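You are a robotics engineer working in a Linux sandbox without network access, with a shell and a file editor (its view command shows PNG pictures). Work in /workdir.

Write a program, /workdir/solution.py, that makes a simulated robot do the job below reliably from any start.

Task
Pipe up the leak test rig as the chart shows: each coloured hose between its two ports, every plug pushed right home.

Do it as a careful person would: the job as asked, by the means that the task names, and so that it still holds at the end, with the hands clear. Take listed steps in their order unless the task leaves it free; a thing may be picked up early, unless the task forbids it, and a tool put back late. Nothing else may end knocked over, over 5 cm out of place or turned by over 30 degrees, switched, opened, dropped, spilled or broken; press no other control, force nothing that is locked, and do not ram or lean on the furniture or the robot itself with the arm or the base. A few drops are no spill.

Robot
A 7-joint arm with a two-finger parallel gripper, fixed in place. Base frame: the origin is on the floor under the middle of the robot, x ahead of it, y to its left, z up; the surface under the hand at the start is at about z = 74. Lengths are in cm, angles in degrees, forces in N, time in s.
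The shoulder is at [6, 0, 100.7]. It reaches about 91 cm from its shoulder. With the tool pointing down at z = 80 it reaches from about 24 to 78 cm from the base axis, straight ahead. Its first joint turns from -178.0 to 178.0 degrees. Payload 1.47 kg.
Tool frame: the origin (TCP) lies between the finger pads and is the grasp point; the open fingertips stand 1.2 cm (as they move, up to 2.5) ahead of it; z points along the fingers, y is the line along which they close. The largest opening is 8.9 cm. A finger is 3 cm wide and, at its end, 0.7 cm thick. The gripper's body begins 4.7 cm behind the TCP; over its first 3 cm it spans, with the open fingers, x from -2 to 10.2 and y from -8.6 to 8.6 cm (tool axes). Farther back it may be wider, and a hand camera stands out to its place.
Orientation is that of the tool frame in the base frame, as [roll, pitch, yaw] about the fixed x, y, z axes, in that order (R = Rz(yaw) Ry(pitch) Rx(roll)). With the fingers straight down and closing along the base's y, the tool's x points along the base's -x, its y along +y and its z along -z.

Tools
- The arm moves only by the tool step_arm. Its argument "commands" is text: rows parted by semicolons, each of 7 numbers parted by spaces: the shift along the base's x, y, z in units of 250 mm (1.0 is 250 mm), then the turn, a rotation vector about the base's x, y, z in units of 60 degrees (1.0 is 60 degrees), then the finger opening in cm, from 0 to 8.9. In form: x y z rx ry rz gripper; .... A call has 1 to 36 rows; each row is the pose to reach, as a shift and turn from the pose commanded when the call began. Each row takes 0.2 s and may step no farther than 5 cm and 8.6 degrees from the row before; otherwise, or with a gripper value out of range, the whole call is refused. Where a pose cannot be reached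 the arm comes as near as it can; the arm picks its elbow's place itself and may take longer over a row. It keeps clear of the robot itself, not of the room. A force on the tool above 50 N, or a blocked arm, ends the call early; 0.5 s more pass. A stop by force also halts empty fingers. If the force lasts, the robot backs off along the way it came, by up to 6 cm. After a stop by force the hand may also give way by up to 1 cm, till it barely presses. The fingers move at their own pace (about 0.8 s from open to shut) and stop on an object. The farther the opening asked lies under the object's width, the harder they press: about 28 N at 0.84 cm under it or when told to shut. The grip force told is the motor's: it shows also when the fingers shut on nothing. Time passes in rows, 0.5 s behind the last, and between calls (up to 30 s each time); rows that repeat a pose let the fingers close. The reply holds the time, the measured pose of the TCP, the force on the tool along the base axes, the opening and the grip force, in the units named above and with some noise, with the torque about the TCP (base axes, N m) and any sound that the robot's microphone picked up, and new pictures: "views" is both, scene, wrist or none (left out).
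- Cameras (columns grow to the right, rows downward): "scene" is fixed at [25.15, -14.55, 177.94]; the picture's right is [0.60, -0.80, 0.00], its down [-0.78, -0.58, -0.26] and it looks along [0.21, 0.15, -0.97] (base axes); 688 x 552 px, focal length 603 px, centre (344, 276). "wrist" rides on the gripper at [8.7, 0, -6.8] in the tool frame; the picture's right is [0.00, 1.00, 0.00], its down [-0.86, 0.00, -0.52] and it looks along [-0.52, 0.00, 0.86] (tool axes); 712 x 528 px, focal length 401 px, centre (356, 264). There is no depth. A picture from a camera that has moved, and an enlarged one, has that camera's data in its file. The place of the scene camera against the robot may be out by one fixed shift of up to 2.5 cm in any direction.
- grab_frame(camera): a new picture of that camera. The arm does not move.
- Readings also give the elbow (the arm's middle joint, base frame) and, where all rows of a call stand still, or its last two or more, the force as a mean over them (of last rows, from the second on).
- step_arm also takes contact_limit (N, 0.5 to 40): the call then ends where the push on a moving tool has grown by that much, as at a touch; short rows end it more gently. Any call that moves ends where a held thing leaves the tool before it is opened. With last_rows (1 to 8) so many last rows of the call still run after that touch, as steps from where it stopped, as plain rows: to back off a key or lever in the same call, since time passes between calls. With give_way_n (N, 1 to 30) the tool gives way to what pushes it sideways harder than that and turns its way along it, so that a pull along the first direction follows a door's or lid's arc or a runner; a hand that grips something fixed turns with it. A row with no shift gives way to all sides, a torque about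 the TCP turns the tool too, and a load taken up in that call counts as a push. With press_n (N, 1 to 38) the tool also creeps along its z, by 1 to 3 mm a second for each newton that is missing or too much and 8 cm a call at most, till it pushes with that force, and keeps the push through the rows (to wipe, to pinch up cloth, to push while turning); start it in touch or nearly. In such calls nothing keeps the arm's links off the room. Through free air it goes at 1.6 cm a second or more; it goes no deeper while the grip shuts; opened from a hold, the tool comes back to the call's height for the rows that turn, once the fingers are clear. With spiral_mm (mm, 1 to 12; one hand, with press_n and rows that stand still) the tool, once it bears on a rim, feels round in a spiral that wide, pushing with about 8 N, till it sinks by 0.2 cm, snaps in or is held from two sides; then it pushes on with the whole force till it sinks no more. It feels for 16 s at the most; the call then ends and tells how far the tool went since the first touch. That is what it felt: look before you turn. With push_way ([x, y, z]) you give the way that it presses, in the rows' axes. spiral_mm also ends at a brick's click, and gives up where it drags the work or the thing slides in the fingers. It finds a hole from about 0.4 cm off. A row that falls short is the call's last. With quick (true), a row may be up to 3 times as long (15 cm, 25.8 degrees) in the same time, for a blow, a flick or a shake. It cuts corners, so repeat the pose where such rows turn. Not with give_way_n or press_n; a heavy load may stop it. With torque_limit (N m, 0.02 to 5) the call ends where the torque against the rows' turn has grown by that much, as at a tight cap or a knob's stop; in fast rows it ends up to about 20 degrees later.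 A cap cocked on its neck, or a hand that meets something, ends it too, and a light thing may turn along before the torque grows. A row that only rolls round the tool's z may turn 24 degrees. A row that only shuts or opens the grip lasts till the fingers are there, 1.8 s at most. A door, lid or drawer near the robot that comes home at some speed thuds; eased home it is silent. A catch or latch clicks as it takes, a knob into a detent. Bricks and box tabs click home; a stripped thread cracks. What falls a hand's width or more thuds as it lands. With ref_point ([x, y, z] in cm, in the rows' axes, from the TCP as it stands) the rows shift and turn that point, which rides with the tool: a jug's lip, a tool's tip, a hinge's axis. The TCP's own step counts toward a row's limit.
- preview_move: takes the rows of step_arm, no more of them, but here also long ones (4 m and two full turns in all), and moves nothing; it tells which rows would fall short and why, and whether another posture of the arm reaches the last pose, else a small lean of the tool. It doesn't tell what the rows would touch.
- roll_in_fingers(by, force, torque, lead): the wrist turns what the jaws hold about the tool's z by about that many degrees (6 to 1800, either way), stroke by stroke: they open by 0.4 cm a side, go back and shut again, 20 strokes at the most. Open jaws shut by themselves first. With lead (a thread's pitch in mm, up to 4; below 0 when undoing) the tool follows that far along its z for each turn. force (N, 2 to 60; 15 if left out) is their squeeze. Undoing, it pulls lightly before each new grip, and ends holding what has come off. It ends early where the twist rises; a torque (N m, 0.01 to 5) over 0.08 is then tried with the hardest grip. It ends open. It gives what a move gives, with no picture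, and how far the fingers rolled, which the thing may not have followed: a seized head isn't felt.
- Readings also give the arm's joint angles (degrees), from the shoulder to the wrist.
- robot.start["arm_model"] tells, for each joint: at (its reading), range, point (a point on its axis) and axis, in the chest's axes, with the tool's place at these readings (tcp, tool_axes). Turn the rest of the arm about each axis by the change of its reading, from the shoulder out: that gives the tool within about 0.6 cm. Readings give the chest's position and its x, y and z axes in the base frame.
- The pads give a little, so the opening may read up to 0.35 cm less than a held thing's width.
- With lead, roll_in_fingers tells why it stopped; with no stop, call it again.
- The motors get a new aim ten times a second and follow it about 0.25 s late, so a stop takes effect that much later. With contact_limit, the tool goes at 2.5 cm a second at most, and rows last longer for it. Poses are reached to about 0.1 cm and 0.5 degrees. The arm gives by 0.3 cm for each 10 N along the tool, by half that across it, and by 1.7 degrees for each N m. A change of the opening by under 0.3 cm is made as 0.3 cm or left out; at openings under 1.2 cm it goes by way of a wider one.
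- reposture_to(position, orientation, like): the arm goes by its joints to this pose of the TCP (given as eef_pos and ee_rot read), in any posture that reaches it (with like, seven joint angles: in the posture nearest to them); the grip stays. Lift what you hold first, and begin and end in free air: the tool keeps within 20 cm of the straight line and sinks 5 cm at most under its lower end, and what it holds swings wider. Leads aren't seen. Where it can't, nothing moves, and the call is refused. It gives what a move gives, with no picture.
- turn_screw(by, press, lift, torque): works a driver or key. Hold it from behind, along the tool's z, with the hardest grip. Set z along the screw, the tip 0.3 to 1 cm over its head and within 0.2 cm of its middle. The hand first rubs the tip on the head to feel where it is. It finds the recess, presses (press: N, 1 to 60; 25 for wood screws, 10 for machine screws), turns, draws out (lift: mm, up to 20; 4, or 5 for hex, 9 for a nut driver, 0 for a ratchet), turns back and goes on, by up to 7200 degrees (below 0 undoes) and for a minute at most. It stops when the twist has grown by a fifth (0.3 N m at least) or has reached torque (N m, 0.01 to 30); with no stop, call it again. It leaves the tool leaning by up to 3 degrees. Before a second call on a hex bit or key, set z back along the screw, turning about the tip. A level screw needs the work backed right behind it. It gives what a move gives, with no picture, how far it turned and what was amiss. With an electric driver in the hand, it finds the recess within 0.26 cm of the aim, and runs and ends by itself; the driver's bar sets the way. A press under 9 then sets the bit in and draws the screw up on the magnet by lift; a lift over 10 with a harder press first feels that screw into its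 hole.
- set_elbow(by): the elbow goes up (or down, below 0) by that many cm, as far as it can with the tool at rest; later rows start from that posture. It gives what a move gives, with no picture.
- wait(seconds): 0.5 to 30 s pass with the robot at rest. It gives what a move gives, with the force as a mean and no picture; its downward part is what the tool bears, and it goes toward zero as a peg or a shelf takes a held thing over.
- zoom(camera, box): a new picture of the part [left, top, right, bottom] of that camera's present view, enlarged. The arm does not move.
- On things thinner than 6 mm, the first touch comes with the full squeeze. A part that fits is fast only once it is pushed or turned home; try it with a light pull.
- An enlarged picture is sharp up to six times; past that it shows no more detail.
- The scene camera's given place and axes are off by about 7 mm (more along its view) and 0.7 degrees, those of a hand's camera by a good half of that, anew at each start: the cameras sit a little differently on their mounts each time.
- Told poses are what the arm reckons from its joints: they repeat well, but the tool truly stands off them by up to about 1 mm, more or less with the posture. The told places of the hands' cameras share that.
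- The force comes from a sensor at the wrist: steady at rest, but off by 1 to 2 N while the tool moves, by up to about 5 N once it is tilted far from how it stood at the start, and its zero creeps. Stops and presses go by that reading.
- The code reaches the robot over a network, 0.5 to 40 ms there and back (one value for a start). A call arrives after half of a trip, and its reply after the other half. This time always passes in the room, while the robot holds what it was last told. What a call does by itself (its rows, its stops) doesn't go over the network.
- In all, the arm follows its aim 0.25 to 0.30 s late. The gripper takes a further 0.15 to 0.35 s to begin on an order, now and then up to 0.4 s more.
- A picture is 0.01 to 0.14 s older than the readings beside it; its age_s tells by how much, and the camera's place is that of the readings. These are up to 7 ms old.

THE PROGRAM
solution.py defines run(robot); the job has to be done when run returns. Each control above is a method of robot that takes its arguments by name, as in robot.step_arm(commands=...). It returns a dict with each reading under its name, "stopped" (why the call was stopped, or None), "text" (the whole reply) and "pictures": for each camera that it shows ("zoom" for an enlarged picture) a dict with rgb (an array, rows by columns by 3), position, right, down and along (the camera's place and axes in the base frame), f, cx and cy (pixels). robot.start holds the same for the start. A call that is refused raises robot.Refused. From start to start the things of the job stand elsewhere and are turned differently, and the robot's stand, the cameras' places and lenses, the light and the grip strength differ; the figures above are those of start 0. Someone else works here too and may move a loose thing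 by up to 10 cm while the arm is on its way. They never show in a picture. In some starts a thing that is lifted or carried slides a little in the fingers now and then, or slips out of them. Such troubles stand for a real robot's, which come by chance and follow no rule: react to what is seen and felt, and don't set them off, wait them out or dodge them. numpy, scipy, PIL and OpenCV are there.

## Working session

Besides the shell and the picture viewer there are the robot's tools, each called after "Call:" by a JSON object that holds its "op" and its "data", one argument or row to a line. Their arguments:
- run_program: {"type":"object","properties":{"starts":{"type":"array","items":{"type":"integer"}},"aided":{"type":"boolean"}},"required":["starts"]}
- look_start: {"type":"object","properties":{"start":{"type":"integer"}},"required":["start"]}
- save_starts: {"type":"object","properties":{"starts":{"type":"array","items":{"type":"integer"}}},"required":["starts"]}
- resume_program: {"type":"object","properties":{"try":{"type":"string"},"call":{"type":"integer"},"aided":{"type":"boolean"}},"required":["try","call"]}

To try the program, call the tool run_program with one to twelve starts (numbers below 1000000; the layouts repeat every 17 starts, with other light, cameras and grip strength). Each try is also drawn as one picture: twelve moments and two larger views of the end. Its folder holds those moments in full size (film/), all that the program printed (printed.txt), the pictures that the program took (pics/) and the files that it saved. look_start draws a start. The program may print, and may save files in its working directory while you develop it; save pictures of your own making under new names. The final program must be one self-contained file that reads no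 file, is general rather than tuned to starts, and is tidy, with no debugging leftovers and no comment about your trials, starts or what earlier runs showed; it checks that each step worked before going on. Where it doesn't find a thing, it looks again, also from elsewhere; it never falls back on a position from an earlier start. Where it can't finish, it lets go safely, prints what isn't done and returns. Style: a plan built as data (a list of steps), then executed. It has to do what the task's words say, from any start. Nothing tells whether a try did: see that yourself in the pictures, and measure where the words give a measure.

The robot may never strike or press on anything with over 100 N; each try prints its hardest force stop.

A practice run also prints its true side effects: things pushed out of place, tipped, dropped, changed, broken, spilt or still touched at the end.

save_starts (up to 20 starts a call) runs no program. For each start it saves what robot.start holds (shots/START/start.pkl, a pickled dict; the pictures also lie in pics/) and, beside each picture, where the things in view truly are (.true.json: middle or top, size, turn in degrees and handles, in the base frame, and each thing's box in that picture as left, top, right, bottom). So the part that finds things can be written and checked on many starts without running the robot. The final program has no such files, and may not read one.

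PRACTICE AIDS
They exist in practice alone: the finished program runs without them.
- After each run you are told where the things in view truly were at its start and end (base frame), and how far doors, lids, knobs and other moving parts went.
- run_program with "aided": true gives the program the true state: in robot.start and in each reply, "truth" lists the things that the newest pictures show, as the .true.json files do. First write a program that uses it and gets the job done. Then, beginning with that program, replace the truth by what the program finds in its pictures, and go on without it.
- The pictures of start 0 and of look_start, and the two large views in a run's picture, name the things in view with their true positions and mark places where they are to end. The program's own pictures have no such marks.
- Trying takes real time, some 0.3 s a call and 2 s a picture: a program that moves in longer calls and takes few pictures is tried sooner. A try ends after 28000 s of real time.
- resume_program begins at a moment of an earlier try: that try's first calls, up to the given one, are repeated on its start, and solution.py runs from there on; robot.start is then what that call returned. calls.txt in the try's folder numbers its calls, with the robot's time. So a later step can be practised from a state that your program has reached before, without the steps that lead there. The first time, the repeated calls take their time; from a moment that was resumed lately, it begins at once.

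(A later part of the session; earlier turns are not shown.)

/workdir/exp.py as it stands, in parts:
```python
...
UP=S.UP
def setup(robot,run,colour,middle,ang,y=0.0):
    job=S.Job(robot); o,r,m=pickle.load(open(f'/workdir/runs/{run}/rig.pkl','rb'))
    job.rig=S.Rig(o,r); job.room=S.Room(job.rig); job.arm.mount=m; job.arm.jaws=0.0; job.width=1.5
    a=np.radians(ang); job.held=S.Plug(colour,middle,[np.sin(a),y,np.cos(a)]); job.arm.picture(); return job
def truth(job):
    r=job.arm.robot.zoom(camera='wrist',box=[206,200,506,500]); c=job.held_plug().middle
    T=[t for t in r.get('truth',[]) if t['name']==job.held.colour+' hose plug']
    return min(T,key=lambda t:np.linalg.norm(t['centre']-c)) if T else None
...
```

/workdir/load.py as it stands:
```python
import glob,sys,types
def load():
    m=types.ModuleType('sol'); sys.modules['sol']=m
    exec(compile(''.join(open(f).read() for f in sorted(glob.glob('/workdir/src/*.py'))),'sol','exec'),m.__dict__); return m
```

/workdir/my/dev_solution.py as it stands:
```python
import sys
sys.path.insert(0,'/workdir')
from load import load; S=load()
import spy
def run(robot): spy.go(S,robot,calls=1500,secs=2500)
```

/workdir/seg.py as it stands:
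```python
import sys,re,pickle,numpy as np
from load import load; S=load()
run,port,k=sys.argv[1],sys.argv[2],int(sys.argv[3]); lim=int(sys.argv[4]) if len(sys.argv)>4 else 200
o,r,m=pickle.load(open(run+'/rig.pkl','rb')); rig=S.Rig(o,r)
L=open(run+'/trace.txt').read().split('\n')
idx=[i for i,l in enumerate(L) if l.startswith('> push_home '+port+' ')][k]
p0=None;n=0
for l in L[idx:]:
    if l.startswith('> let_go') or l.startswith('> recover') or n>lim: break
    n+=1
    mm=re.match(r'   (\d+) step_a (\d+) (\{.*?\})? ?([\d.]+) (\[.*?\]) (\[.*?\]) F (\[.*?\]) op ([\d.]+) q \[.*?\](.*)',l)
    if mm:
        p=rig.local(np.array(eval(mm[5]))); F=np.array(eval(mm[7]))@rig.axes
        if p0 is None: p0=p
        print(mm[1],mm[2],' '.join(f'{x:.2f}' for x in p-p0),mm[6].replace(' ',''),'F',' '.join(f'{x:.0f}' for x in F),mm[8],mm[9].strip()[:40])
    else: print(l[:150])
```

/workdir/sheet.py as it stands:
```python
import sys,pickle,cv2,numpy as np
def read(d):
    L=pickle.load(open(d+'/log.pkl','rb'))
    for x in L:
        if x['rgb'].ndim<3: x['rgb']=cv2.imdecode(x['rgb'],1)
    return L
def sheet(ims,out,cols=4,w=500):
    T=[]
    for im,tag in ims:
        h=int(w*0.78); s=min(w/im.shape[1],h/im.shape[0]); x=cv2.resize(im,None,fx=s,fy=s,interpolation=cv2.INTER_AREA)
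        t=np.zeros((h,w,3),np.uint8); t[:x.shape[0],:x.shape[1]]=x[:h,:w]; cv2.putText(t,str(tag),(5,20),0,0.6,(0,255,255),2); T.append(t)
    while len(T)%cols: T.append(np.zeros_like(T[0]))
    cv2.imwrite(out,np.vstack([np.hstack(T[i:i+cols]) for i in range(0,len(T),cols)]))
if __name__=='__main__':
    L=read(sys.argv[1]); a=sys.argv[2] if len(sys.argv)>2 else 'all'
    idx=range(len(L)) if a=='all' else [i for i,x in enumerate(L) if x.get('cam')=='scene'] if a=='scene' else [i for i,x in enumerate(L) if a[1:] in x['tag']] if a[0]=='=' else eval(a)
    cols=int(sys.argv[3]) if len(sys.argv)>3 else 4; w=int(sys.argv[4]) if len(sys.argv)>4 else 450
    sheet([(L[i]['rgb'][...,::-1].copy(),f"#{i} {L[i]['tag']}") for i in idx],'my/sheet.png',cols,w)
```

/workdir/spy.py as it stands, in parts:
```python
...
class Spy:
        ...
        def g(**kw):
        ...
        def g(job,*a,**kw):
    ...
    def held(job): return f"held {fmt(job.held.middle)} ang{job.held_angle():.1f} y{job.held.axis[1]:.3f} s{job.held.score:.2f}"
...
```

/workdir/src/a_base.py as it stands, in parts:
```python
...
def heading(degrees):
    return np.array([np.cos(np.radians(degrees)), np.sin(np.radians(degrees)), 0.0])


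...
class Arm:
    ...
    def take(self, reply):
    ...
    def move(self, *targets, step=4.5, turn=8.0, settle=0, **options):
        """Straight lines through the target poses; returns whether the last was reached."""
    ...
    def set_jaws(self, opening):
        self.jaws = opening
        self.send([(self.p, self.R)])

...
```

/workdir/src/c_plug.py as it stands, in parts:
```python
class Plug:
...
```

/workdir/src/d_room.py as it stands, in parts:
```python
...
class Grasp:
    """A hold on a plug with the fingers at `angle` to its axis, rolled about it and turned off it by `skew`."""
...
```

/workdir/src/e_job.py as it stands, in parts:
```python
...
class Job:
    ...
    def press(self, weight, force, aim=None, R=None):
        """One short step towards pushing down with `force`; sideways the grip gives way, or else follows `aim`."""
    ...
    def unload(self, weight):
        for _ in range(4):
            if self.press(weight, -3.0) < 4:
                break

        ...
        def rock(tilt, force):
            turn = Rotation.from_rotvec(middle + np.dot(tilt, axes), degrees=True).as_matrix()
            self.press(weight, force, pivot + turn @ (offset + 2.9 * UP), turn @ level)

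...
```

View /workdir/my/sheet.png

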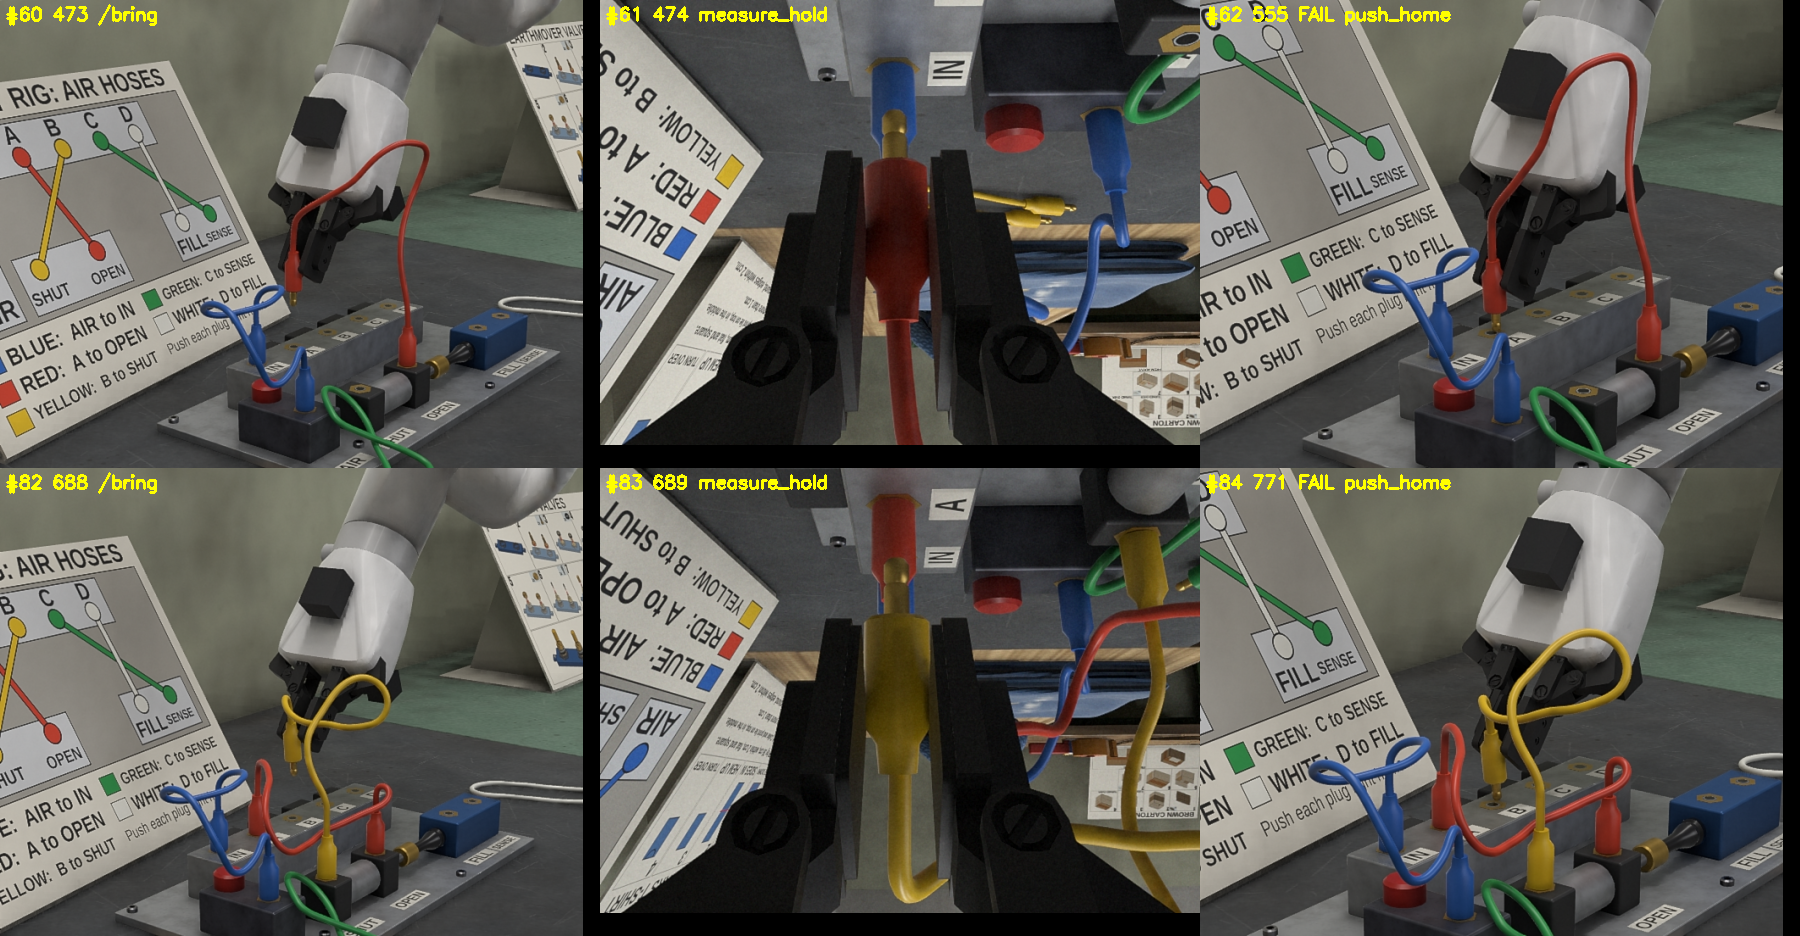

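```bash
cd /workdir && cat t13.py; python seg.py runs/020_start5 B 0 90 | awk 'NR>5' | awk '{print $1,$2,$3,$4,$5,$8,$9,$10}' | awk '$8>4' | tr '\n' '|'; echo; python seg.py runs/020_start5 IN 1 90 | awk 'NR>5' | awk '{print $1,$2,$3,$4,$5,$8,$9,$10}' | tr '\n' '|'
```

```text
import sys,re,pickle,numpy as np,glob
from load import load; S=load()
rows=[]
for run in sys.argv[1:]:
    o,r,m=pickle.load(open(run+'/rig.pkl','rb')); side=None
    for l in open(run+'/trace.txt'):
        if l.startswith('> push_home'): port=l.split()[2]; side=float(l.split()[3])
        if l.startswith('> pick'): pk=l.split()[2:5]
        if l.startswith('> unplug'): pk=['unplug']
        if l.startswith('< measure_hold'):
            g=re.search(r'held \[(.*?)\] ang(\S+) y(\S+) s(\S+) err\[(.*?)\] yaw\S+ tilt\d+/(\d+)',l)
            if not g: continue
            err=np.array(g[5].split(),float); e=[err@S.heading(side),err@S.heading(side+90),err[2]]; ang,y,sc,tilt=map(float,(g[2],g[3],g[4],g[6]))
        if l.startswith('< enter'):
            g=re.search(r'sunk (\S+) off\[(.*?)\] n(\d+)',l); off=np.array(g[2].split(),float)
            f=[off@S.heading(side-r),off@S.heading(side-r+90)]
            print(run[5:],f'{port:5}',f'lean{S.wrap(side-r):5.0f} ang{ang:3.0f} y{y:6.2f} sc{sc:4.1f} T{tilt:2.0f} err',np.round(e,2),'off',np.round(f,2),'n',g[3],' '.join(pk))
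            rows.append((*e,*f))
print(np.mean(rows,0).round(3),np.std(rows,0).round(3))
693 1 0.06 0.01 -0.54 1 -1 6|696 1 -0.27 0.00 -0.21 0 2 7|700 1 -0.10 -0.24 -0.23 1 1 6|704 1 -0.18 0.28 -0.20 1 1 6|708 1 0.28 -0.31 -0.22 0 -1 7|712 1 0.24 0.32 -0.21 1 -1 8|716 1 0.42 0.03 -0.21 1 -1 7|721 1 -0.03 0.00 -0.52 1 2 6|725 1 -0.50 -0.11 -0.21 0 0 7|729 1 -0.51 0.28 -0.24 1 -1 7|733 1 -0.32 -0.46 -0.20 1 -1 7|737 1 -0.35 0.44 -0.24 0 -0 7|741 1 -0.09 -0.57 -0.25 -0 -1 7|745 1 -0.04 0.58 -0.25 1 -1 6|749 1 0.26 -0.55 -0.23 1 -1 6|753 1 0.23 0.62 -0.28 0 0 7|757 1 0.49 -0.38 -0.21 0 -1 6|761 1 0.53 0.41 -0.24 0 -1 5|765 1 0.64 -0.13 -0.24 1 -0 7|769 1 0.66 0.30 -0.26 1 -0 7|
> enter -44.759389380859176     |337 1 -0.07 -0.03 -0.22 1 1 -0|338 1 0.01 0.02 -0.55 2 2 1|339 1 0.04 0.08 -0.71 2 1 4|340 1 -0.11 -0.06 0.21 1 1 -1|341 2 -0.22 0.09 -0.35 0 1 2|342 1 -0.20 0.11 -0.35 1 -1 7|343 1 -0.11 0.16 0.14 0 1 0|344 2 -0.19 -0.33 -0.23 0 1 -0|345 1 -0.11 -0.27 -0.37 1 2 1|346 1 -0.10 -0.25 -0.38 1 -1 6|347 1 -0.14 -0.31 0.02 1 1 -0|348 2 -0.19 0.36 -0.08 0 1 -0|349 1 -0.13 0.33 -0.37 1 1 2|350 1 -0.13 0.34 -0.37 1 -2 7|351 1 -0.11 0.27 0.06 0 1 -1|352 2 0.21 -0.27 -0.11 0 1 -1|353 1 0.20 -0.27 -0.34 1 0 1|354 1 0.21 -0.27 -0.35 1 -2 6|355 1 0.20 -0.23 0.17 0 1 -1|356 2 0.15 0.30 -0.25 0 1 -0|357 1 0.18 0.30 -0.38 0 -1 3|358 1 0.18 0.27 -0.38 -0 1 5|359 1 0.21 0.07 -0.05 0 1 -1|360 2 0.37 0.07 -0.12 0 1 -0|361 1 0.38 0.08 -0.36 1 0 1|362 1 0.38 0.08 -0.36 0 1 4|363 1 0.40 -0.00 0.13 1 1 -0|364 2 0.01 0.01 -0.18 0 1 -1|365 1 -0.01 0.05 -0.50 0 1 -0|366 1 0.04 0.11 -0.68 -1 0 2|367 1 0.01 0.09 -0.77 1 -0 4|< enter sunk 0.77 off[-0.07 n31  |> rock_home -44.759389380859176     |368 1 0.04 0.20 -0.86 -0 1 6|369 1 0.06 0.20 -1.18 -0 5 6|370 1 0.11 0.18 -1.24 0 4 9|371 1 0.09 0.23 -1.32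 2 0 13|372 1 0.09 0.18 -1.37 1 3 16|373 1 0.08 0.16 -1.40 1 1 18|374 1 0.09 0.20 -1.82 0 5 12|375 1 0.09 0.19 -1.83 1 3 17|376 1 0.04 0.21 -1.79 2 3 17|377 1 0.07 0.32 -1.86 2 1 20|378 1 0.14 0.23 -1.94 1 4 18|379 1 0.09 0.18 -1.91 0 7 18|< rock_home sunk 1.91 n7   |380 1 0.07 0.18 -1.90 1 1 13|381 1 0.05 0.20 -1.89 1 2 6|382 1 0.04 0.24 -1.88 1 3 0|
```

```bash
cd /workdir && cat > t15.py <<'E'
import sys,re,pickle,numpy as np,glob
from load import load; S=load()
from scipy.spatial.transform import Rotation as Ro
fails=[];oks=[];fin=[]
for run in sys.argv[1:]:
    o,r,m=pickle.load(open(run+'/rig.pkl','rb')); rig=S.Rig(o,r); mode=None
    for l in open(run+'/trace.txt'):
        if l.startswith('> push_home'): port=l.split()[2]; side=float(l.split()[3]); pts=[]; mode='pre'
        if l.startswith('> enter'): mode='enter'; p0=p.copy(); pts=[]
        if l.startswith('< enter'): mode='rock'; last=p.copy(); rock=[]
        if l.startswith('! '): mode=None
        mm=re.match(r'   (\d+) step_a (\d+) (\{.*?\})? ?([\d.]+) (\[.*?\]) (\[.*?\]) F (\[.*?\]) op',l)
        if mm:
            p=np.array(eval(mm[5])); F=np.array(eval(mm[7]))
            if mode=='enter':
                if not pts or (mm[2]=='2'): pts.append([])
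                pts[-1].append(p-p0)
            if mode=='rock': rock.append(p-p0)
        if l.startswith('< rock_home') and mode=='rock':
            A=np.array([S.heading(side),S.heading(side+90)])
            dabs=[min(d,key=lambda x:x[2]) for d in pts]; first=[next((x for x in d if x[2]<-0.15),d[-1]) for d in pts]
            bore=dabs[-1]
            fin.append(A@bore+[-0.08,0])
            if len(dabs)>1:
                print(run[5:],port,'bore',np.round(A@bore+[-0.08,0],2),' '.join(f'{np.linalg.norm((f-bore)[:2]):.2f}:{-d[2]:.2f}' for f,d in zip(first,dabs)))
            oks.append(np.linalg.norm((first[-1]-bore)[:2])); mode=None
print(np.mean(fin,0).round(3),np.std(fin,0).round(3),len(fin)); print(np.sort(np.round(oks,2)))
E
python t15.py runs/020_start* runs/019_start*
```

```text
020_start14 SENSE bore [-0.14 -0.11] 0.13:0.70 0.30:0.30 0.25:0.34 0.32:0.30 0.33:0.32 0.45:0.32 0.44:0.32 0.08:0.73
020_start14 C bore [-0.24 -0.1 ] 0.19:0.35 0.17:0.71
020_start14 FILL bore [ 0.03 -0.26] 0.27:0.34 0.50:0.34 0.27:0.34 0.59:0.34 0.11:0.76
020_start14 OPEN bore [-0.   0.1] 0.04:0.62 0.38:0.21 0.31:0.21 0.33:0.24 0.40:0.24 0.23:0.20 0.36:0.25 0.07:0.67
020_start14 AIR bore [-0.03 -0.18] 0.19:0.50 0.35:0.48 0.27:0.50 0.50:0.48 0.26:0.54 0.45:0.47 0.45:0.49 0.13:0.93
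020_start25 A bore [ 0.27 -0.05] 0.34:0.39 0.77:0.41 0.53:0.38 0.64:0.38 0.26:0.36 0.38:0.41 0.07:0.80
020_start25 AIR bore [ 0.29 -0.06] 0.35:0.39 0.59:0.38 0.53:0.39 0.62:0.38 0.22:0.41 0.44:0.39 0.04:0.81
020_start25 IN bore [-0.31  0.04] 0.24:0.68 0.05:1.00
020_start25 OPEN bore [-0.32 -0.1 ] 0.26:0.59 0.07:1.03
020_start5 IN bore [-0.07  0.09] 0.14:0.71 0.23:0.35 0.47:0.38 0.28:0.37 0.41:0.35 0.25:0.38 0.37:0.36 0.08:0.77
020_start5 OPEN bore [-0.38  0.01] 0.31:0.58 0.07:0.90
020_start5 SENSE bore [-0.39  0.02] 0.31:0.57 0.07:0.99
019_start11 A bore [-0.44  0.11] 0.37:0.50 0.39:0.50 0.68:0.48 0.71:0.49 0.65:0.51 0.26:0.52 0.05:0.93
019_start11 AIR bore [-0.19 -0.31] 0.33:0.54 0.10:0.97
019_start13 SHUT bore [-0.32  0.06] 0.24:0.53 0.14:0.94
019_start13 FILL bore [-0.3  -0.19] 0.31:0.59 0.13:1.01
019_start13 D bore [-0.22 -0.51] 0.54:0.58 0.90:0.58 0.87:0.56 0.49:0.56 0.27:0.66 0.44:0.57 0.74:0.58 0.50:0.59 1.16:0.58 1.25:0.57 1.10:0.56 0.91:0.60 0.65:0.58 0.43:0.57 0.12:0.87
019_start2 A bore [-0.37 -0.05] 0.30:0.49 0.60:0.49 0.48:0.50 0.12:0.93
019_start2 SENSE bore [-0.32  0.  ] 0.25:0.53 0.57:0.49 0.40:0.54 0.17:0.95
019_start2 FILL bore [-0.32  0.02] 0.25:0.53 0.22:0.97
019_start8 SHUT bore [-0.3  -0.25] 0.28:0.51 0.08:0.94
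019_start8 B bore [-0.31 -0.08] 0.25:0.56 0.20:0.60 0.44:0.53 0.48:0.55 0.50:0.56 0.41:0.56 0.11:0.95
019_start8 C bore [-0.24 -0.06] 0.18:0.47 0.53:0.46 0.36:0.46 0.23:0.45 0.09:0.87
019_start8 A bore [-0.26  0.14] 0.22:0.37 0.50:0.38 0.59:0.37 0.52:0.37 0.43:0.39 0.17:0.38 0.16:0.81
[-0.109 -0.028] [0.129 0.1  ] 88
[0.01 0.01 0.01 0.02 0.02 0.03 0.03 0.03 0.04 0.04 0.04 0.04 0.04 0.04
 0.04 0.04 0.05 0.05 0.05 0.05 0.05 0.05 0.06 0.06 0.06 0.06 0.07 0.07
 0.07 0.07 0.07 0.07 0.07 0.07 0.07 0.08 0.08 0.08 0.08 0.08 0.08 0.08
 0.08 0.08 0.08 0.08 0.09 0.09 0.09 0.09 0.09 0.09 0.1  0.1  0.1  0.1
 0.1  0.11 0.11 0.11 0.11 0.11 0.11 0.11 0.12 0.12 0.12 0.12 0.12 0.13
 0.13 0.13 0.13 0.13 0.14 0.14 0.14 0.14 0.15 0.15 0.15 0.15 0.15 0.15
 0.16 0.17 0.17 0.22]
```

```bash
cd /workdir && c(){ python seg.py $1 $2 $3 140 | awk 'NR>3' | awk '/^[0-9]/{printf "%s %s %s %s F%s,%s,%s %s|", $3,$4,$5,$6,$8,$9,$10,$11; next}{print}' | sed 's/\[-\?1[78][0-9],/[/g'; echo; }; c runs/020_start5 IN 0; c runs/020_start14 B 0
```

```text
< measure_hold held [-0.77 -0.00 3.03] ang32.4 y0.000 s0.00 err[-0.00 -0.02 -0.15] yaw108 tilt0/1 prior err[-0.00 -0.02 -0.15] yaw108 tilt0/1
0.00 0.00 0.00 [32,-45] F1,1,0 1.48|> enter -44.759389380859176 
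0.03 0.06 -0.29 [32,-45] F1,1,0 1.48|0.01 0.04 -0.63 [32,-45] F0,1,0 1.48|0.11 0.12 -0.82 [32,-45] F2,2,2 1.48|0.11 0.14 -1.00 [32,-45] F2,2,4 1.48|0.11 0.17 -1.08 [32,-45] F3,0,6 1.48|< enter sunk 1.08 off[0.03 0.17 0.00] n5
> rock_home -44.759389380859176 
0.08 0.01 -1.38 [32,-43] F1,2,7 1.48|0.08 -0.00 -1.39 [32,-43] F2,1,10 1.48|0.15 0.03 -1.47 [32,-44] F2,-0,14 1.48|0.11 0.05 -1.49 [32,-43] F2,0,17 1.48|0.11 0.03 -1.50 [32,-43] F2,0,19 1.48|0.11 0.03 -1.50 [32,-43] F2,0,20 1.48|0.10 0.04 -1.50 [32,-44] F2,2,19 1.48|0.01 0.04 -1.47 [31,-44] F1,2,19 1.48|0.07 0.16 -1.51 [31,-45] F2,1,21 1.48|0.21 0.13 -1.70 [34,-44] F2,1,20 1.48|0.27 0.03 -1.74 [35,-43] F1,1,20 1.48|0.25 -0.11 -1.71 [34,-42] F1,2,21 1.48|0.15 -0.13 -1.61 [31,-42] F2,2,19 1.48|0.04 -0.06 -1.49 [28,-42] F4,1,20 1.48|-0.04 0.06 -1.44 [27,-43] F5,3,19 1.48|-0.02 0.16 -1.48 [28,-45] F6,0,21 1.48|0.00 0.24 -1.59 [29,-46] F6,-0,20 1.48|0.13 0.25 -1.75 [33,-46] F5,-0,20 1.48|0.26 0.27 -1.88 [35,-46] F3,1,20 1.48|0.38 0.19 -1.93 [37,-45] F2,2,20 1.48|0.45 0.04 -1.84 [39,-43] F1,1,24 1.48|0.43 -0.08 -1.80 [38,-42] F1,0,22 1.48|0.36 -0.19 -1.73 [36,-41] F-0,3,20 1.48|0.23 -0.24 -1.63 [34,-40] F0,1,19 1.48|0.14 -0.26 -1.52 [31,-40] F1,2,20 1.48|0.03 -0.22 -1.44 [28,-41] F4,1,20 1.48|0.13 -0.05 -1.60 [31,-43] F3,3,20 1.48|0.16 0.06 -1.73 [32,-44] F4,2,22 1.48|0.17 0.06 -1.74 [32,-44] F4,1,23 1.48|0.28 0.05 -1.78 [33,-44] F3,0,23 1.48|0.20 -0.08 -1.74 [32,-42] F3,5,21 1.48|0.07 -0.01 -1.66 [30,-43] F5,-0,24 1.48|-0.01 0.07 -1.62 [29,-44] F5,1,22 1.48|0.01 0.18 -1.71 [30,-45] F4,2,22 1.48|0.14 0.21 -1.86 [32,-46] F2,2,23 1.48|0.28 0.20 -1.96 [35,-46] F2,1,25 1.48|0.40 0.07 -1.87 [37,-43] F2,-0,27 1.48|0.37 -0.07 -1.82 [36,-42] F1,2,24 1.48|0.30 -0.16 -1.76 [35,-41] F2,1,23 1.48|0.15 -0.21 -1.63 [32,-41] F2,1,23 1.48|0.01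 -0.19 -1.51 [28,-42] F3,1,21 1.48|-0.09 -0.08 -1.46 [26,-42] F4,2,22 1.48|-0.12 0.02 -1.43 [26,-44] F5,2,22 1.48|-0.18 0.14 -1.48 [26,-44] F7,1,24 1.48|-0.13 0.23 -1.57 [28,-46] F5,0,22 1.48|-0.06 0.28 -1.70 [30,-47] F5,0,22 1.48|0.07 0.35 -1.86 [33,-47] F3,-0,24 1.48|0.21 0.32 -1.94 [35,-47] F2,1,24 1.48|0.36 0.23 -1.96 [38,-46] F2,-2,25 1.48|0.45 0.10 -1.93 [40,-44] F-1,-0,25 1.48|0.47 -0.04 -1.88 [40,-42] F-2,0,25 1.48|0.41 -0.16 -1.79 [39,-41] F-2,1,23 1.48|0.33 -0.23 -1.75 [37,-40] F-2,0,24 1.48|0.23 -0.33 -1.69 [35,-39] F-2,1,22 1.48|0.12 -0.38 -1.60 [-169,32,-39] F-2,3,21 1.48|-0.03 -0.34 -1.52 [30,-40] F-0,1,22 1.48|! rock_home the plug did not snap in
-0.04 -0.33 -1.51 [29,-40] F0,2,15 1.48|-0.05 -0.30 -1.50 [29,-40] F-0,4,8 1.48|-0.06 -0.28 -1.48 [29,-40] F-0,3,2 1.48|! push_home the plug did not snap in
   211 pic#22 zoom scene

< measure_hold held [-0.40 0.00 2.90] ang38.1 y0.000 s4.11 err[0.08 -0.14 -0.18] yaw-126 tilt0/7 prior err[0.08 -0.14 -0.18] yaw-126 tilt0/7
0.00 0.00 0.00 [38,-44] F-1,-0,1 1.48|> enter -44.72107709677846 
-0.02 -0.01 -0.31 [38,-44] F-1,-1,1 1.48|-0.01 0.01 -0.64 [38,-44] F-1,-1,2 1.48|-0.01 0.01 -0.67 [38,-44] F-1,-3,7 1.48|-0.03 -0.01 0.21 [38,-44] F-1,-1,1 1.48|-0.23 0.04 -0.49 [38,-45] F-1,-1,2 1.48|-0.22 0.05 -0.65 [38,-45] F-1,-2,4 1.48|-0.23 -0.05 -0.90 [39,-45] F-1,-2,6 1.48|-0.24 -0.06 -0.95 [38,-45] F-1,-3,11 1.48|< enter sunk 0.95 off[-0.32 -0.06 0.00] n8
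> rock_home -44.72107709677846 
-0.04 -0.04 -1.14 [42,-45] F-2,-1,12 1.48|-0.05 -0.01 -1.22 [42,-45] F-2,-2,16 1.48|-0.01 -0.04 -1.33 [42,-45] F-2,-1,19 1.48|-0.04 -0.03 -1.34 [42,-45] F-1,-3,22 1.48|-0.04 -0.02 -1.35 [42,-45] F-1,-3,21 1.48|-0.02 -0.02 -1.36 [42,-45] F-2,-2,21 1.48|-0.01 -0.06 -1.37 [42,-45] F-2,-0,20 1.48|-0.04 -0.01 -1.33 [40,-45] F-1,-2,22 1.48|0.02 0.08 -1.37 [41,-47] F-1,-1,22 1.48|0.21 0.06 -1.58 [44,-46] F-0,-4,22 1.48|0.23 -0.11 -1.62 [45,-45] F0,-2,21 1.48|0.19 -0.16 -1.62 [44,-43] F0,-0,21 1.48|0.13 -0.18 -1.50 [41,-43] F1,1,19 1.52|0.06 -0.07 -1.40 [38,-44] F3,-2,22 1.48|0.01 -0.04 -1.36 [37,-45] F5,-0,20 1.48|0.04 0.06 -1.43 [38,-47] F5,-3,23 1.48|0.04 0.10 -1.50 [39,-48] F6,-4,22 1.48|0.14 0.13 -1.66 [42,-49] F4,-4,21 1.48|0.20 0.15 -1.82 [45,-49] F2,-6,25 1.48|0.26 0.09 -1.91 [47,-47] F0,-4,21 1.48|0.28 -0.04 -1.96 [48,-46] F-1,-3,20 1.48|0.32 -0.14 -2.05 [48,-43] F-2,-1,20 1.48|0.26 -0.21 -1.99 [46,-42] F-2,-1,20 1.48|0.25 -0.26 -1.89 [43,-40] F-1,3,20 1.52|0.18 -0.24 -1.80 [40,-41] F1,-1,22 1.52|0.12 -0.22 -1.67 [38,-42] F3,1,20 1.52|0.18 -0.16 -1.85 [41,-44] F4,-1,24 1.48|0.20 -0.06 -1.91 [42,-45] F4,-3,25 1.48|0.18 -0.07 -1.91 [42,-45] F4,-2,24 1.48|0.20 -0.07 -1.99 [43,-45] F3,-2,24 1.48|0.17 -0.11 -1.99 [43,-44] F2,-2,24 1.48|0.10 -0.11 -1.90 [39,-44] F4,-2,22 1.48|0.08 -0.03 -1.87 [38,-46] F5,-2,24 1.48|0.11 -0.01 -1.99 [40,-47] F6,-4,24 1.52|0.18 0.04 -2.14 [43,-48] F4,-5,25 1.48|0.26 0.01 -2.20 [45,-47] F2,-8,26 1.48|0.33 -0.09 -2.25 [47,-46] F1,-6,25 1.48|0.32 -0.19 -2.25 [46,-44] F1,-2,23 1.48|0.25 -0.28 -2.18 [45,-42] F1,-3,26 1.48|0.15 -0.26 -2.09 [41,-42] F2,1,20 1.48|0.07 -0.24 -2.00 [38,-42] F3,1,21 1.48|0.01 -0.13 -1.98 [36,-44] F5,-0,23 1.48|-0.06 -0.07 -2.01 [35,-45] F6,-2,24 1.48|-0.06 0.02 -2.07 [36,-47] F7,-5,24 1.52|-0.02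 0.09 -2.11 [36,-48] F7,-6,26 1.52|0.16 0.17 -2.12 [40,-49] F7,-7,27 1.52|0.30 0.16 -2.14 [43,-50] F6,-6,25 1.52|0.45 0.16 -2.18 [46,-50] F6,-7,26 1.52|0.56 0.06 -2.23 [48,-48] F6,-6,26 1.52|0.59 -0.05 -2.28 [50,-47] F5,-4,24 1.48|0.65 -0.10 -2.32 [50,-45] F4,-4,25 1.48|0.60 -0.24 -2.25 [49,-43] F3,-2,24 1.48|0.50 -0.33 -2.22 [47,-41] F2,-4,24 1.48|0.36 -0.40 -2.17 [45,-40] F2,1,20 1.48|0.23 -0.42 -2.12 [42,-40] F1,-1,23 1.48|0.08 -0.45 -2.06 [39,-40] F3,-2,23 1.48|! rock_home the plug did not snap in
0.07 -0.44 -2.06 [39,-40] F2,1,14 1.48|0.07 -0.40 -2.05 [39,-40] F0,-0,8 1.48|0.05 -0.40 -2.04 [39,-40] F1,2,0 1.48|! push_home the plug did not snap in
   152 pic#22 zoom scene
```

```bash
cd /workdir && c(){ python seg.py $1 $2 $3 140 | awk 'NR>3' | awk '/^[0-9]/{printf "%s %s %s %s F%s,%s,%s %s|", $3,$4,$5,$6,$8,$9,$10,$13; next}{print}' | sed 's/\[-\?1[78][0-9],/[/g'; echo; }; c runs/020_start5 AIR 0; cat exp.py | head -40; python sheet.py runs/020_start5 "[12,13,14,19,20,21,22]" 4 450
```

```text
< measure_hold held [-0.76 -0.00 2.89] ang32.1 y-0.000 s3.88 err[0.02 -0.19 -0.13] yaw-47 tilt0/1 prior err[0.02 -0.19 -0.13] yaw-47 tilt0/1
0.00 0.00 0.00 [32,135] F-0,-1,0 |> enter 135.24061061914082 
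-0.01 0.00 -0.30 [32,135] F0,-1,0 |-0.01 0.04 -0.60 [32,135] F-1,-1,0 |0.01 0.02 -0.83 [32,135] F-1,-2,2 |0.01 0.01 -0.98 [32,135] F-0,-3,6 |< enter sunk 0.98 off[0.09 0.01 0.00] n4
> rock_home 135.24061061914082 
-0.01 -0.06 -1.31 [33,135] F-0,-1,6 |-0.01 0.01 -1.33 [33,135] F1,0,9 |0.19 0.08 -1.44 [34,135] F5,0,14 |0.19 0.09 -1.45 [34,135] F5,-0,18 |0.20 0.13 -1.44 [33,135] F6,2,20 |0.18 0.14 -1.45 [33,135] F6,3,20 |0.18 0.14 -1.45 [33,135] F6,3,20 |0.21 0.13 -1.43 [32,135] F6,4,19 |0.17 0.07 -1.48 [32,134] F6,4,22 |0.10 0.10 -1.62 [36,134] F5,5,19 |0.03 0.17 -1.66 [36,135] F7,4,21 |0.06 0.31 -1.62 [35,137] F8,1,21 |0.12 0.30 -1.56 [32,137] F6,4,17 |0.23 0.25 -1.53 [29,137] F5,3,20 |0.31 0.15 -1.52 [28,135] F4,4,19 |0.28 0.03 -1.57 [28,134] F3,3,20 |0.25 -0.03 -1.65 [30,133] F3,4,20 |0.12 -0.09 -1.81 [34,133] F4,7,20 |0.05 -0.02 -1.90 [36,132] F6,5,22 |-0.01 0.06 -1.95 [38,134] F7,5,20 |-0.06 0.14 -2.01 [40,135] F8,4,21 |-0.04 0.23 -2.01 [40,136] F10,2,20 |0.00 0.37 -1.95 [38,138] F10,2,21 |0.07 0.42 -1.89 [35,139] F9,2,19 |0.12 0.43 -1.80 [32,138] F8,2,19 |0.20 0.40 -1.76 [29,138] F6,0,21 |0.06 0.20 -1.87 [32,136] F5,4,20 |0.01 0.17 -1.92 [33,135] F3,3,24 |0.00 0.16 -1.93 [33,135] F3,4,23 |-0.03 0.16 -1.98 [34,135] F3,3,24 |-0.01 0.22 -1.96 [34,136] F4,2,23 |0.13 0.23 -1.94 [31,136] F2,4,19 |0.26 0.13 -2.00 [30,135] F3,3,23 |0.18 0.04 -1.96 [31,134] F5,3,26 |0.03 -0.00 -1.95 [33,133] F4,5,26 |-0.14 0.04 -1.97 [37,134] F4,4,24 |-0.21 0.14 -2.00 [38,135] F4,3,25 |-0.21 0.21 -1.99 [38,136] F3,1,23 |-0.13 0.33 -1.91 [36,138] F4,2,22 |0.04 0.38 -1.85 [33,138] F4,2,22 |0.22 0.33 -1.91 [30,137] F3,4,19 |0.35 0.24 -1.97 [27,136] F3,1,21 |0.38 0.15 -1.99 [26,136] F2,3,22 |0.38 0.07 -1.99 [26,135] F2,6,22 |0.31 -0.04 -1.95 [28,133] F3,3,26 |0.17 -0.10 -1.91 [31,132] F2,7,26 |-0.03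 -0.11 -1.91 [34,131] F2,6,26 |-0.15 -0.11 -1.92 [37,132] F3,7,24 |-0.28 -0.02 -1.99 [39,132] F4,4,26 |-0.33 0.07 -1.99 [41,133] F4,3,24 |-0.38 0.17 -2.05 [42,135] F4,3,22 |-0.33 0.26 -2.01 [41,137] F5,1,23 |-0.25 0.40 -1.97 [39,139] F6,2,22 |-0.20 0.42 -1.95 [36,140] F4,2,20 |-0.23 0.46 -2.04 [33,139] F2,-0,20 'snap'}|-0.20 0.32 -2.07 [33,138] F1,3,19 |-0.15 0.32 -2.05 [32,138] F-2,1,21 |-0.18 0.23 -2.09 [33,137] F-2,1,20 |-0.25 0.33 -2.09 [34,137] F-1,-2,22 |-0.24 0.43 -2.08 [33,139] F-1,2,18 |< rock_home sunk 2.08 n55
-0.23 0.43 -2.08 [33,139] F-2,1,12 |-0.22 0.45 -2.07 [33,139] F-1,2,3 |
import sys,pickle,numpy as np
sys.path.insert(0,'/workdir')
from load import load; S=load()
from scipy.spatial.transform import Rotation as Ro
UP=S.UP
def setup(robot,run,colour,middle,ang,y=0.0):
    job=S.Job(robot); o,r,m=pickle.load(open(f'/workdir/runs/{run}/rig.pkl','rb'))
    job.rig=S.Rig(o,r); job.room=S.Room(job.rig); job.arm.mount=m; job.arm.jaws=0.0; job.width=1.5
    a=np.radians(ang); job.held=S.Plug(colour,middle,[np.sin(a),y,np.cos(a)]); job.arm.picture(); return job
def truth(job):
    r=job.arm.robot.zoom(camera='wrist',box=[206,200,506,500]); c=job.held_plug().middle
    T=[t for t in r.get('truth',[]) if t['name']==job.held.colour+' hose plug']
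    return min(T,key=lambda t:np.linalg.norm(t['centre']-c)) if T else None
def turned(pose,tip,a,b):
    p,R=pose; y=R[:,1]; E=Ro.from_rotvec(np.radians(a)*y+np.radians(b)*np.cross(y,UP)).as_matrix()
    return tip+E@(p-tip),E@R
def true_angle(job):
    arm=job.arm; p,R=arm.p,arm.R; c=job.held_plug().middle; out=[]
    for a in (15,-15):
        arm.move(turned((p,R),c,a,0),settle=1); t=truth(job); ax=job.held_plug().axis
        out.append(t['tilt']-np.degrees(np.arccos(-ax[2])))
    arm.move((p,R),settle=1)
    return (out[0]-out[1])/2
def push(job,port,side,a=0,b=0,top=24,gain=0.045,ff=0.25):
    arm,rig=job.arm,job.rig; mouth=rig.port(port)
    arm.move(turned(job.upright_pose(mouth+0.4*UP,side),mouth+0.4*UP,a,b),step=1.5,settle=2)
    p0,w,aim,out=arm.p,arm.force,arm.p,[]; radial=S.unit(mouth*[1,1,0]); after=0
    for i in range(24):
        f=arm.force-w
        if f[2]>top or after>2: break
        dz=0.3 if f[2]<8 else 0.15
        step=np.r_[np.clip(gain*f[:2],-.2,.2),-dz]-(ff*dz*radial if f[2]>3 else 0)
        aim=aim+step; arm.send([(arm.p+step,arm.R)])
        f=(arm.force-w)@rig.axes; d=(arm.p-p0)@rig.axes; snap='snap' in str(arm.reading.get('heard')); after+=snap or after>0
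        if f[2]>5: out.append(f"({d[2]:.2f}|{f[0]:.0f} {f[1]:.0f} {f[2]:.0f}){'SNAP' if snap else ''}")
    t=truth(job)
    print(f'a{a} b{b}',' '.join(out),'lat',np.round(d[:2],2),'true',np.round(rig.local(np.array(t['centre']))-S.PORTS[port],2),t['tilt'])
    arm.send([(arm.p+(arm.p-aim),arm.R)]*2)
    peak=0
    for i in range(12):
```

View /workdir/my/sheet.png

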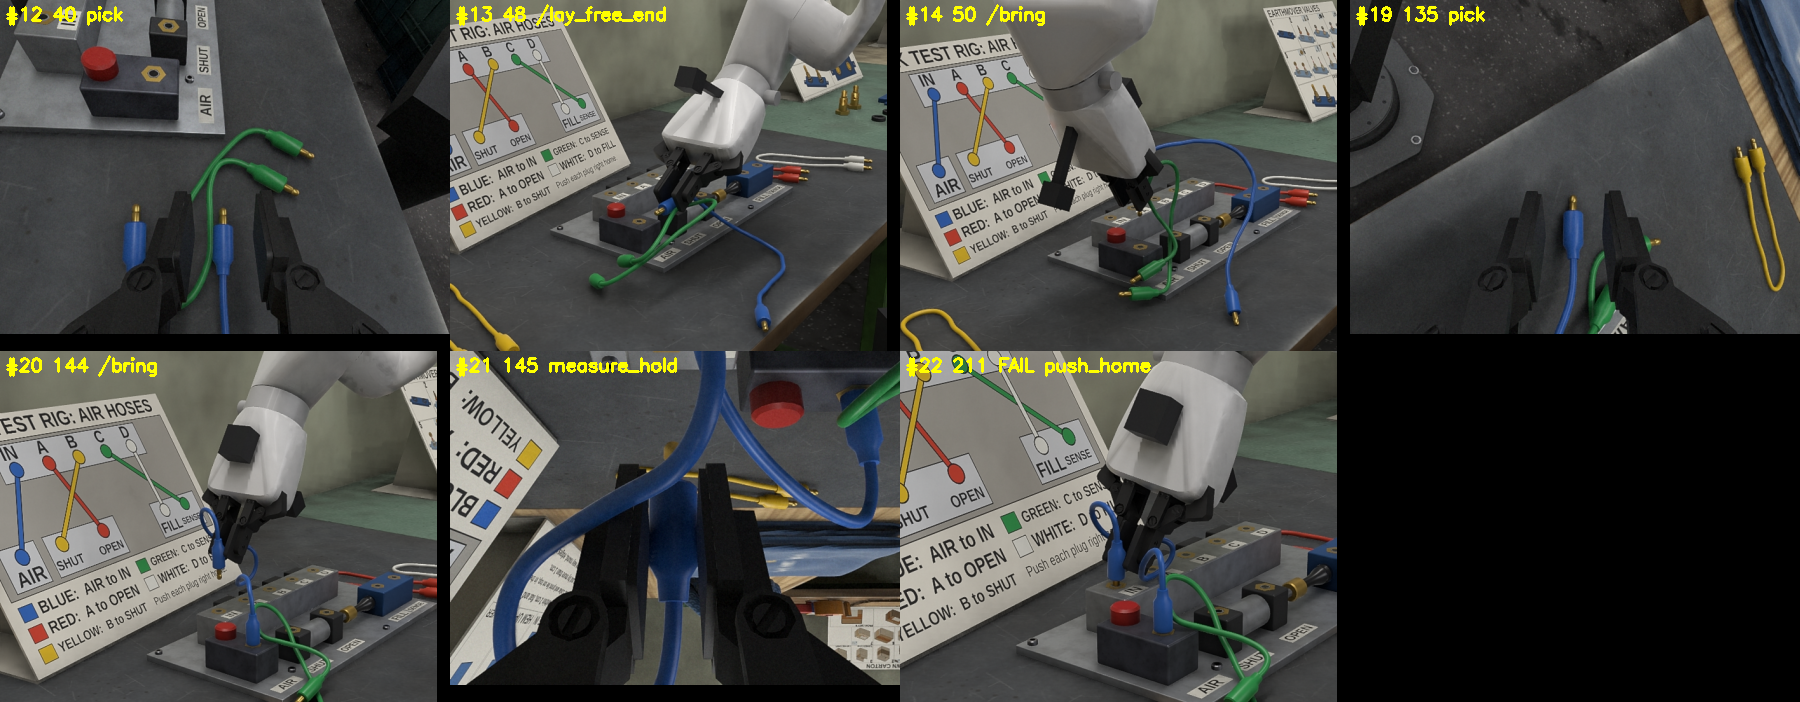

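```bash
cd /workdir && sed -n '144,154p' runs/020_start5/calls.txt | cut -c1-200; grep -n '^> rock_home' -B2 runs/020_start5/trace.txt | sed -n 5,8p | cut -c1-120;  grep -n '^> rock_home' -B2 runs/020_start14/trace.txt | sed -n 5,8p | cut -c1-120; grep -n '^> rock_home\|^> push_home' -B2 runs/020_start1/trace.txt | grep -A8 'push_home FILL' | cut -c1-120; grep -c REFUSED runs/020_start*/trace.txt
```

```text
144 202.9 s zoom
145 203.0 s zoom
146 204.7 s step_arm
147 205.4 s step_arm
148 206.2 s step_arm
149 207.0 s step_arm
150 207.8 s step_arm
151 208.5 s step_arm
152 209.3 s step_arm
153 210.1 s step_arm
154 210.8 s step_arm
200-   151 step_a 1  208.5 [45.91, 46.73, 82.5] [180, 32, -45] F [2.3, -2.0, 6.2] op 1.48 q [22, 42, 22, 88, 21, 57, 72]
201-< enter sunk 1.08 off[0.03 0.17 0.00] n5
202:> rock_home -44.759389380859176 
--
135-   92 step_a 1  124.1 [52.61, 32.91, 82.45] [-180, 38, -45] F [-2.3, -1.3, 10.6] op 1.48 q [32, 41, -13, 87, 44, 77,
136-< enter sunk 0.95 off[-0.32 -0.06 0.00] n8
137:> rock_home -44.72107709677846 
--
575:> push_home FILL 110.1117564649631 
--
609-   439 step_a 1  566.1 [44.89, -20.82, 82.38] [180, 45, 110] F [-1.1, -0.5, 10.1] op 1.48 q [-123, -17, 102, 146, -8
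610-< enter sunk 0.80 off[0.16 0.05 0.00] n29
611:> rock_home 110.1117564649631 
--
712-   525 pic#80 zoom scene
713-< bring lean 200
714:> push_home FILL 110.1117564649631 
--
724-   532 step_a 1  660.4 [44.66, -20.75, 82.26] [176, 32, 108] F [-0.2, 0.3, 7.4] op 1.48 q [-42, 2, 16, 146, -78, 20,
725-< enter sunk 0.96 off[0.13 -0.08 0.00] n5
726:> rock_home 110.1117564649631 
--
770-   566 pic#86 zoom scene
771-< bring lean -20
772:> push_home D -109.8882435350369 
runs/020_start1/trace.txt:0
runs/020_start14/trace.txt:3
runs/020_start25/trace.txt:0
runs/020_start5/trace.txt:0
```

```bash
cd /workdir && cp solution.py my/dev_solution.py && cat > exp2.py <<'E'
import sys,pickle,numpy as np,os
sys.path.insert(0,'/workdir')
import exp; S=exp.S; UP=S.UP
from scipy.spatial.transform import Rotation as Ro
CASES={5:('020_start5','blue','IN',0,[-0.77,0,3.03],32.4,0),14:('020_start14','yellow','B',0,[-0.40,0,2.90],38.1,0),1:('020_start1','white','FILL',200,[-0.2,0,3.06],44.3,0)}
def begin(robot,k):
    run,c,port,lean,m,a,y=CASES[k]
    if 'arm_model' not in robot.start: robot.start['arm_model']=pickle.load(open(f'/workdir/shots/{k}/start.pkl','rb'))['arm_model']
    job=exp.setup(robot,run,c,m,a,y); job.port=port; job.side=job.rig.right+lean; job.mouth=job.rig.port(port)
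    r=job.arm.take(robot.wait(seconds=0.5)); job.w=job.arm.force.copy(); job.m0=np.array(r['moment']); job.p0=job.arm.p.copy()
    job.A=np.array([S.heading(job.side),S.heading(job.side+90),UP]); return job
def log(job,tag='',tr=False):
    a=job.arm; f=a.force-job.w; m=(np.array(a.reading['moment'])-job.m0)*100+np.cross(a.p-(job.mouth-0.5*UP),f)
    pin=job.A@(a.p+a.R@job.held.at(S.PINCH)-job.mouth); ax=job.A@(a.R@job.held.axis)
    t=exp.truth(job) if tr else None
    print(tag,'pinch',' '.join(f'{x:.2f}' for x in pin),'tilt %.1f %.1f'%tuple(-np.degrees(ax[:2])),'F',' '.join(f'{x:.1f}' for x in job.A@f),'M',' '.join(f'{x:.0f}' for x in job.A@m),a.opening,a.reading.get('grip_force'),a.reading.get('heard') or '',t and (np.round(job.A@(t['centre']-job.mouth),2).tolist(),t['tilt']) or '')
E
cat > solution.py <<'E'
import sys; sys.path.insert(0,'/workdir')
from exp2 import *
def run(robot):
    job=begin(robot,5); arm=job.arm; log(job,'start',True)
    for i in range(5):
        job.press(job.w,10); log(job,'in')
    log(job,'in',True)
    for i in range(7):
        job.press(job.w,21); log(job,'push',i==6)
    job.unload(job.w); log(job,'unload',True)
    arm.set_jaws(2.2); log(job,'open',True)
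    plug=S.Plug('blue',job.mouth+(S.FACE+0.55)*UP,-UP,1.0); g=S.Grasp(plug,30,-job.side)
    arm.move((g.p,g.R),step=0.5,settle=1); log(job,'moved',True)
    job.held=S.Plug('blue',(plug.middle-arm.p)@arm.R*[1,0,1],plug.axis@arm.R*[1,0,1]); arm.set_jaws(0); log(job,'shut',True)
    for i in range(8):
        job.press(job.w,21); log(job,'push',i==7)
E
```

```text
(no output)
```

Call:
{"op": "resume_program", "data": {
  "try": "020_start5",
  "call": 146,
  "aided": true
}}

```text
start 5: the program ran to its end; ended at 228 s after 36 calls; force stops 0; side effects: blue hose b is still touched; blue hose is still touched; picture: runs/021_start5/film.png
truly, at the start (base frame, cm): blue air hose middle [34.8, 61.0, 74.3]; blue hose plug middle [26.7, 53.9, 74.8], turned -32.0 degrees; blue hose plug middle [30.3, 51.7, 74.7], turned -32.0 degrees; red air hose middle [65.0, 24.6, 74.3]; red hose plug middle [57.6, 16.5, 74.7], turned -24.0 degrees; red hose plug middle [61.4, 14.8, 74.7], turned -25.0 degrees; yellow air hose middle [22.0, 67.6, 74.3]; yellow hose plug middle [11.7, 64.6, 74.7], turned -63.0 degrees; yellow hose plug middle [13.6, 60.9, 74.7], turned -63.0 degrees; green air hose middle [25.0, 49.0, 74.4]; green hose plug middle [22.2, 43.8, 74.7], turned -77.0 degrees; green hose plug middle [23.2, 39.7, 74.7], turned -77.0 degrees; white air hose middle [68.3, 11.6, 74.3]; white hose plug middle [61.8, 3.1, 74.7], turned -26.0 degrees; white hose plug middle [65.6, 1.2, 74.7], turned -26.0 degrees; hose chart middle [59.4, 63.0, 87.3], turned -38.0 degrees
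truly, at the end (base frame, cm): blue air hose middle [43.5, 46.8, 82.0]; blue hose plug middle [34.7, 45.5, 79.3], turned -137.0 degrees; blue hose plug middle [44.3, 48.3, 79.8], turned 52.0 degrees; red air hose middle [65.0, 24.6, 74.3]; red hose plug middle [57.6, 16.5, 74.7], turned -24.0 degrees; red hose plug middle [61.4, 14.8, 74.7], turned -25.0 degrees; yellow air hose middle [21.9, 67.6, 74.4]; yellow hose plug middle [11.5, 64.6, 74.8], turned -63.0 degrees; yellow hose plug middle [13.6, 60.9, 74.8], turned -63.0 degrees; green air hose middle [33.5, 41.1, 77.4]; green hose plug middle [29.0, 40.6, 75.1], turned -131.0 degrees; green hose plug middle [24.7, 43.3, 75.0], turned -168.0 degrees; white air hose middle [68.3, 11.6, 74.3]; white hose plug middle [61.8, 3.1, 74.7], turned -26.0 degrees; white hose plug middle [65.6, 1.2, 74.7], turned -26.0 degrees; hose chart middle [59.4, 63.0, 87.3], turned -38.0 degrees
start pinch -0.06 0.01 3.75 tilt -0.0 0.0 F 0.0 0.0 0.0 M 0 0 0 1.48 27.9  ([-0.07, 0.01, 3.1], 1)
in pinch -0.09 0.03 3.45 tilt 0.0 -0.1 F 0.1 0.1 -0.1 M -0 2 0 1.48 27.9  
in pinch -0.04 0.04 3.11 tilt -0.0 0.0 F 0.4 0.1 0.2 M 0 3 0 1.48 27.4  
in pinch 0.05 0.11 2.92 tilt -0.0 -0.3 F 1.5 2.0 1.9 M -1 3 -0 1.48 27.5  
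in pinch 0.08 0.16 2.74 tilt 0.0 -0.0 F 2.0 -1.0 3.9 M 2 7 -1 1.48 27.9  
in pinch 0.08 0.15 2.66 tilt 0.1 -0.3 F 1.4 1.3 6.0 M 4 1 -2 1.48 27.5  
in pinch 0.08 0.15 2.66 tilt 0.1 -0.3 F 1.4 1.3 6.0 M 4 1 -2 1.48 27.5  ([0.07, 0.15, 2.0], 2)
push pinch 0.10 0.16 2.34 tilt 0.0 -0.2 F 0.6 0.8 5.3 M -4 -0 2 1.48 28.2  
push pinch 0.10 0.14 2.29 tilt 0.1 -0.4 F 0.9 1.3 9.0 M -8 2 6 1.48 28.1  
push pinch 0.09 0.15 2.23 tilt 0.3 -0.3 F 0.4 -1.6 13.4 M -2 -8 1 1.48 27.7  
push pinch 0.09 0.13 2.19 tilt 0.5 -0.7 F -0.2 0.2 16.0 M -0 -10 1 1.48 27.9  
push pinch 0.10 0.14 2.13 tilt 0.6 -0.7 F 0.1 -0.8 19.1 M -2 -11 1 1.48 27.7  
push pinch 0.10 0.13 2.12 tilt 0.5 -0.8 F 0.7 -0.3 19.4 M -4 -10 2 1.48 28.0  
push pinch 0.10 0.13 2.10 tilt 0.5 -0.8 F 0.9 -0.8 21.0 M -4 -10 1 1.48 27.5  ([0.07, 0.15, 1.4], 2)
unload pinch 0.09 0.16 2.20 tilt 0.0 -0.1 F -1.5 1.7 1.6 M 3 1 -1 1.48 28.4  ([0.07, 0.15, 1.5], 2)
open pinch 0.25 0.13 2.10 tilt -0.3 0.3 F 0.1 0.6 1.3 M -3 -8 4 2.16 0.0  ([0.15, 0.22, 1.5], 2)
moved pinch -0.36 0.01 2.25 tilt -2.0 -0.3 F 0.3 0.1 -0.2 M 3 -1 -2 2.16 0.0  ([0.15, 0.22, 1.5], 2)
shut pinch -0.01 0.05 2.38 tilt 0.0 -0.3 F 0.1 -0.0 0.0 M -0 -1 -1 1.51 25.0  ([0.14, 0.08, 1.6], 2)
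push pinch 0.01 0.08 2.38 tilt 0.1 -0.3 F 0.6 -1.6 4.8 M 1 -1 -0 1.48 24.8  
push pinch 0.02 0.08 2.37 tilt 0.1 -0.4 F 1.1 -1.6 8.1 M 4 4 -2 1.48 24.2  
push pinch 0.02 0.06 2.35 tilt 0.2 -0.8 F 0.3 0.4 10.8 M 3 0 -1 1.48 24.8  
push pinch 0.01 0.07 2.27 tilt 0.3 -0.9 F 0.4 -0.8 14.8 M 0 -5 -0 1.48 24.8  
push pinch 0.03 0.06 2.22 tilt 0.4 -1.1 F 0.4 -0.4 17.9 M 3 -7 -1 1.48 24.5  
push pinch 0.04 0.05 2.20 tilt 0.5 -1.3 F -0.4 0.3 19.4 M 3 -10 -1 1.48 24.3  
push pinch -0.01 0.07 1.97 tilt 0.1 -1.0 F -0.8 1.8 17.8 M -12 -29 -5 1.48 24.8  
push pinch -0.01 0.10 1.96 tilt 0.1 -0.9 F 0.3 -1.0 20.3 M -14 -28 -5 1.48 24.9 snap ([0.07, 0.15, 1.2], 1)
```

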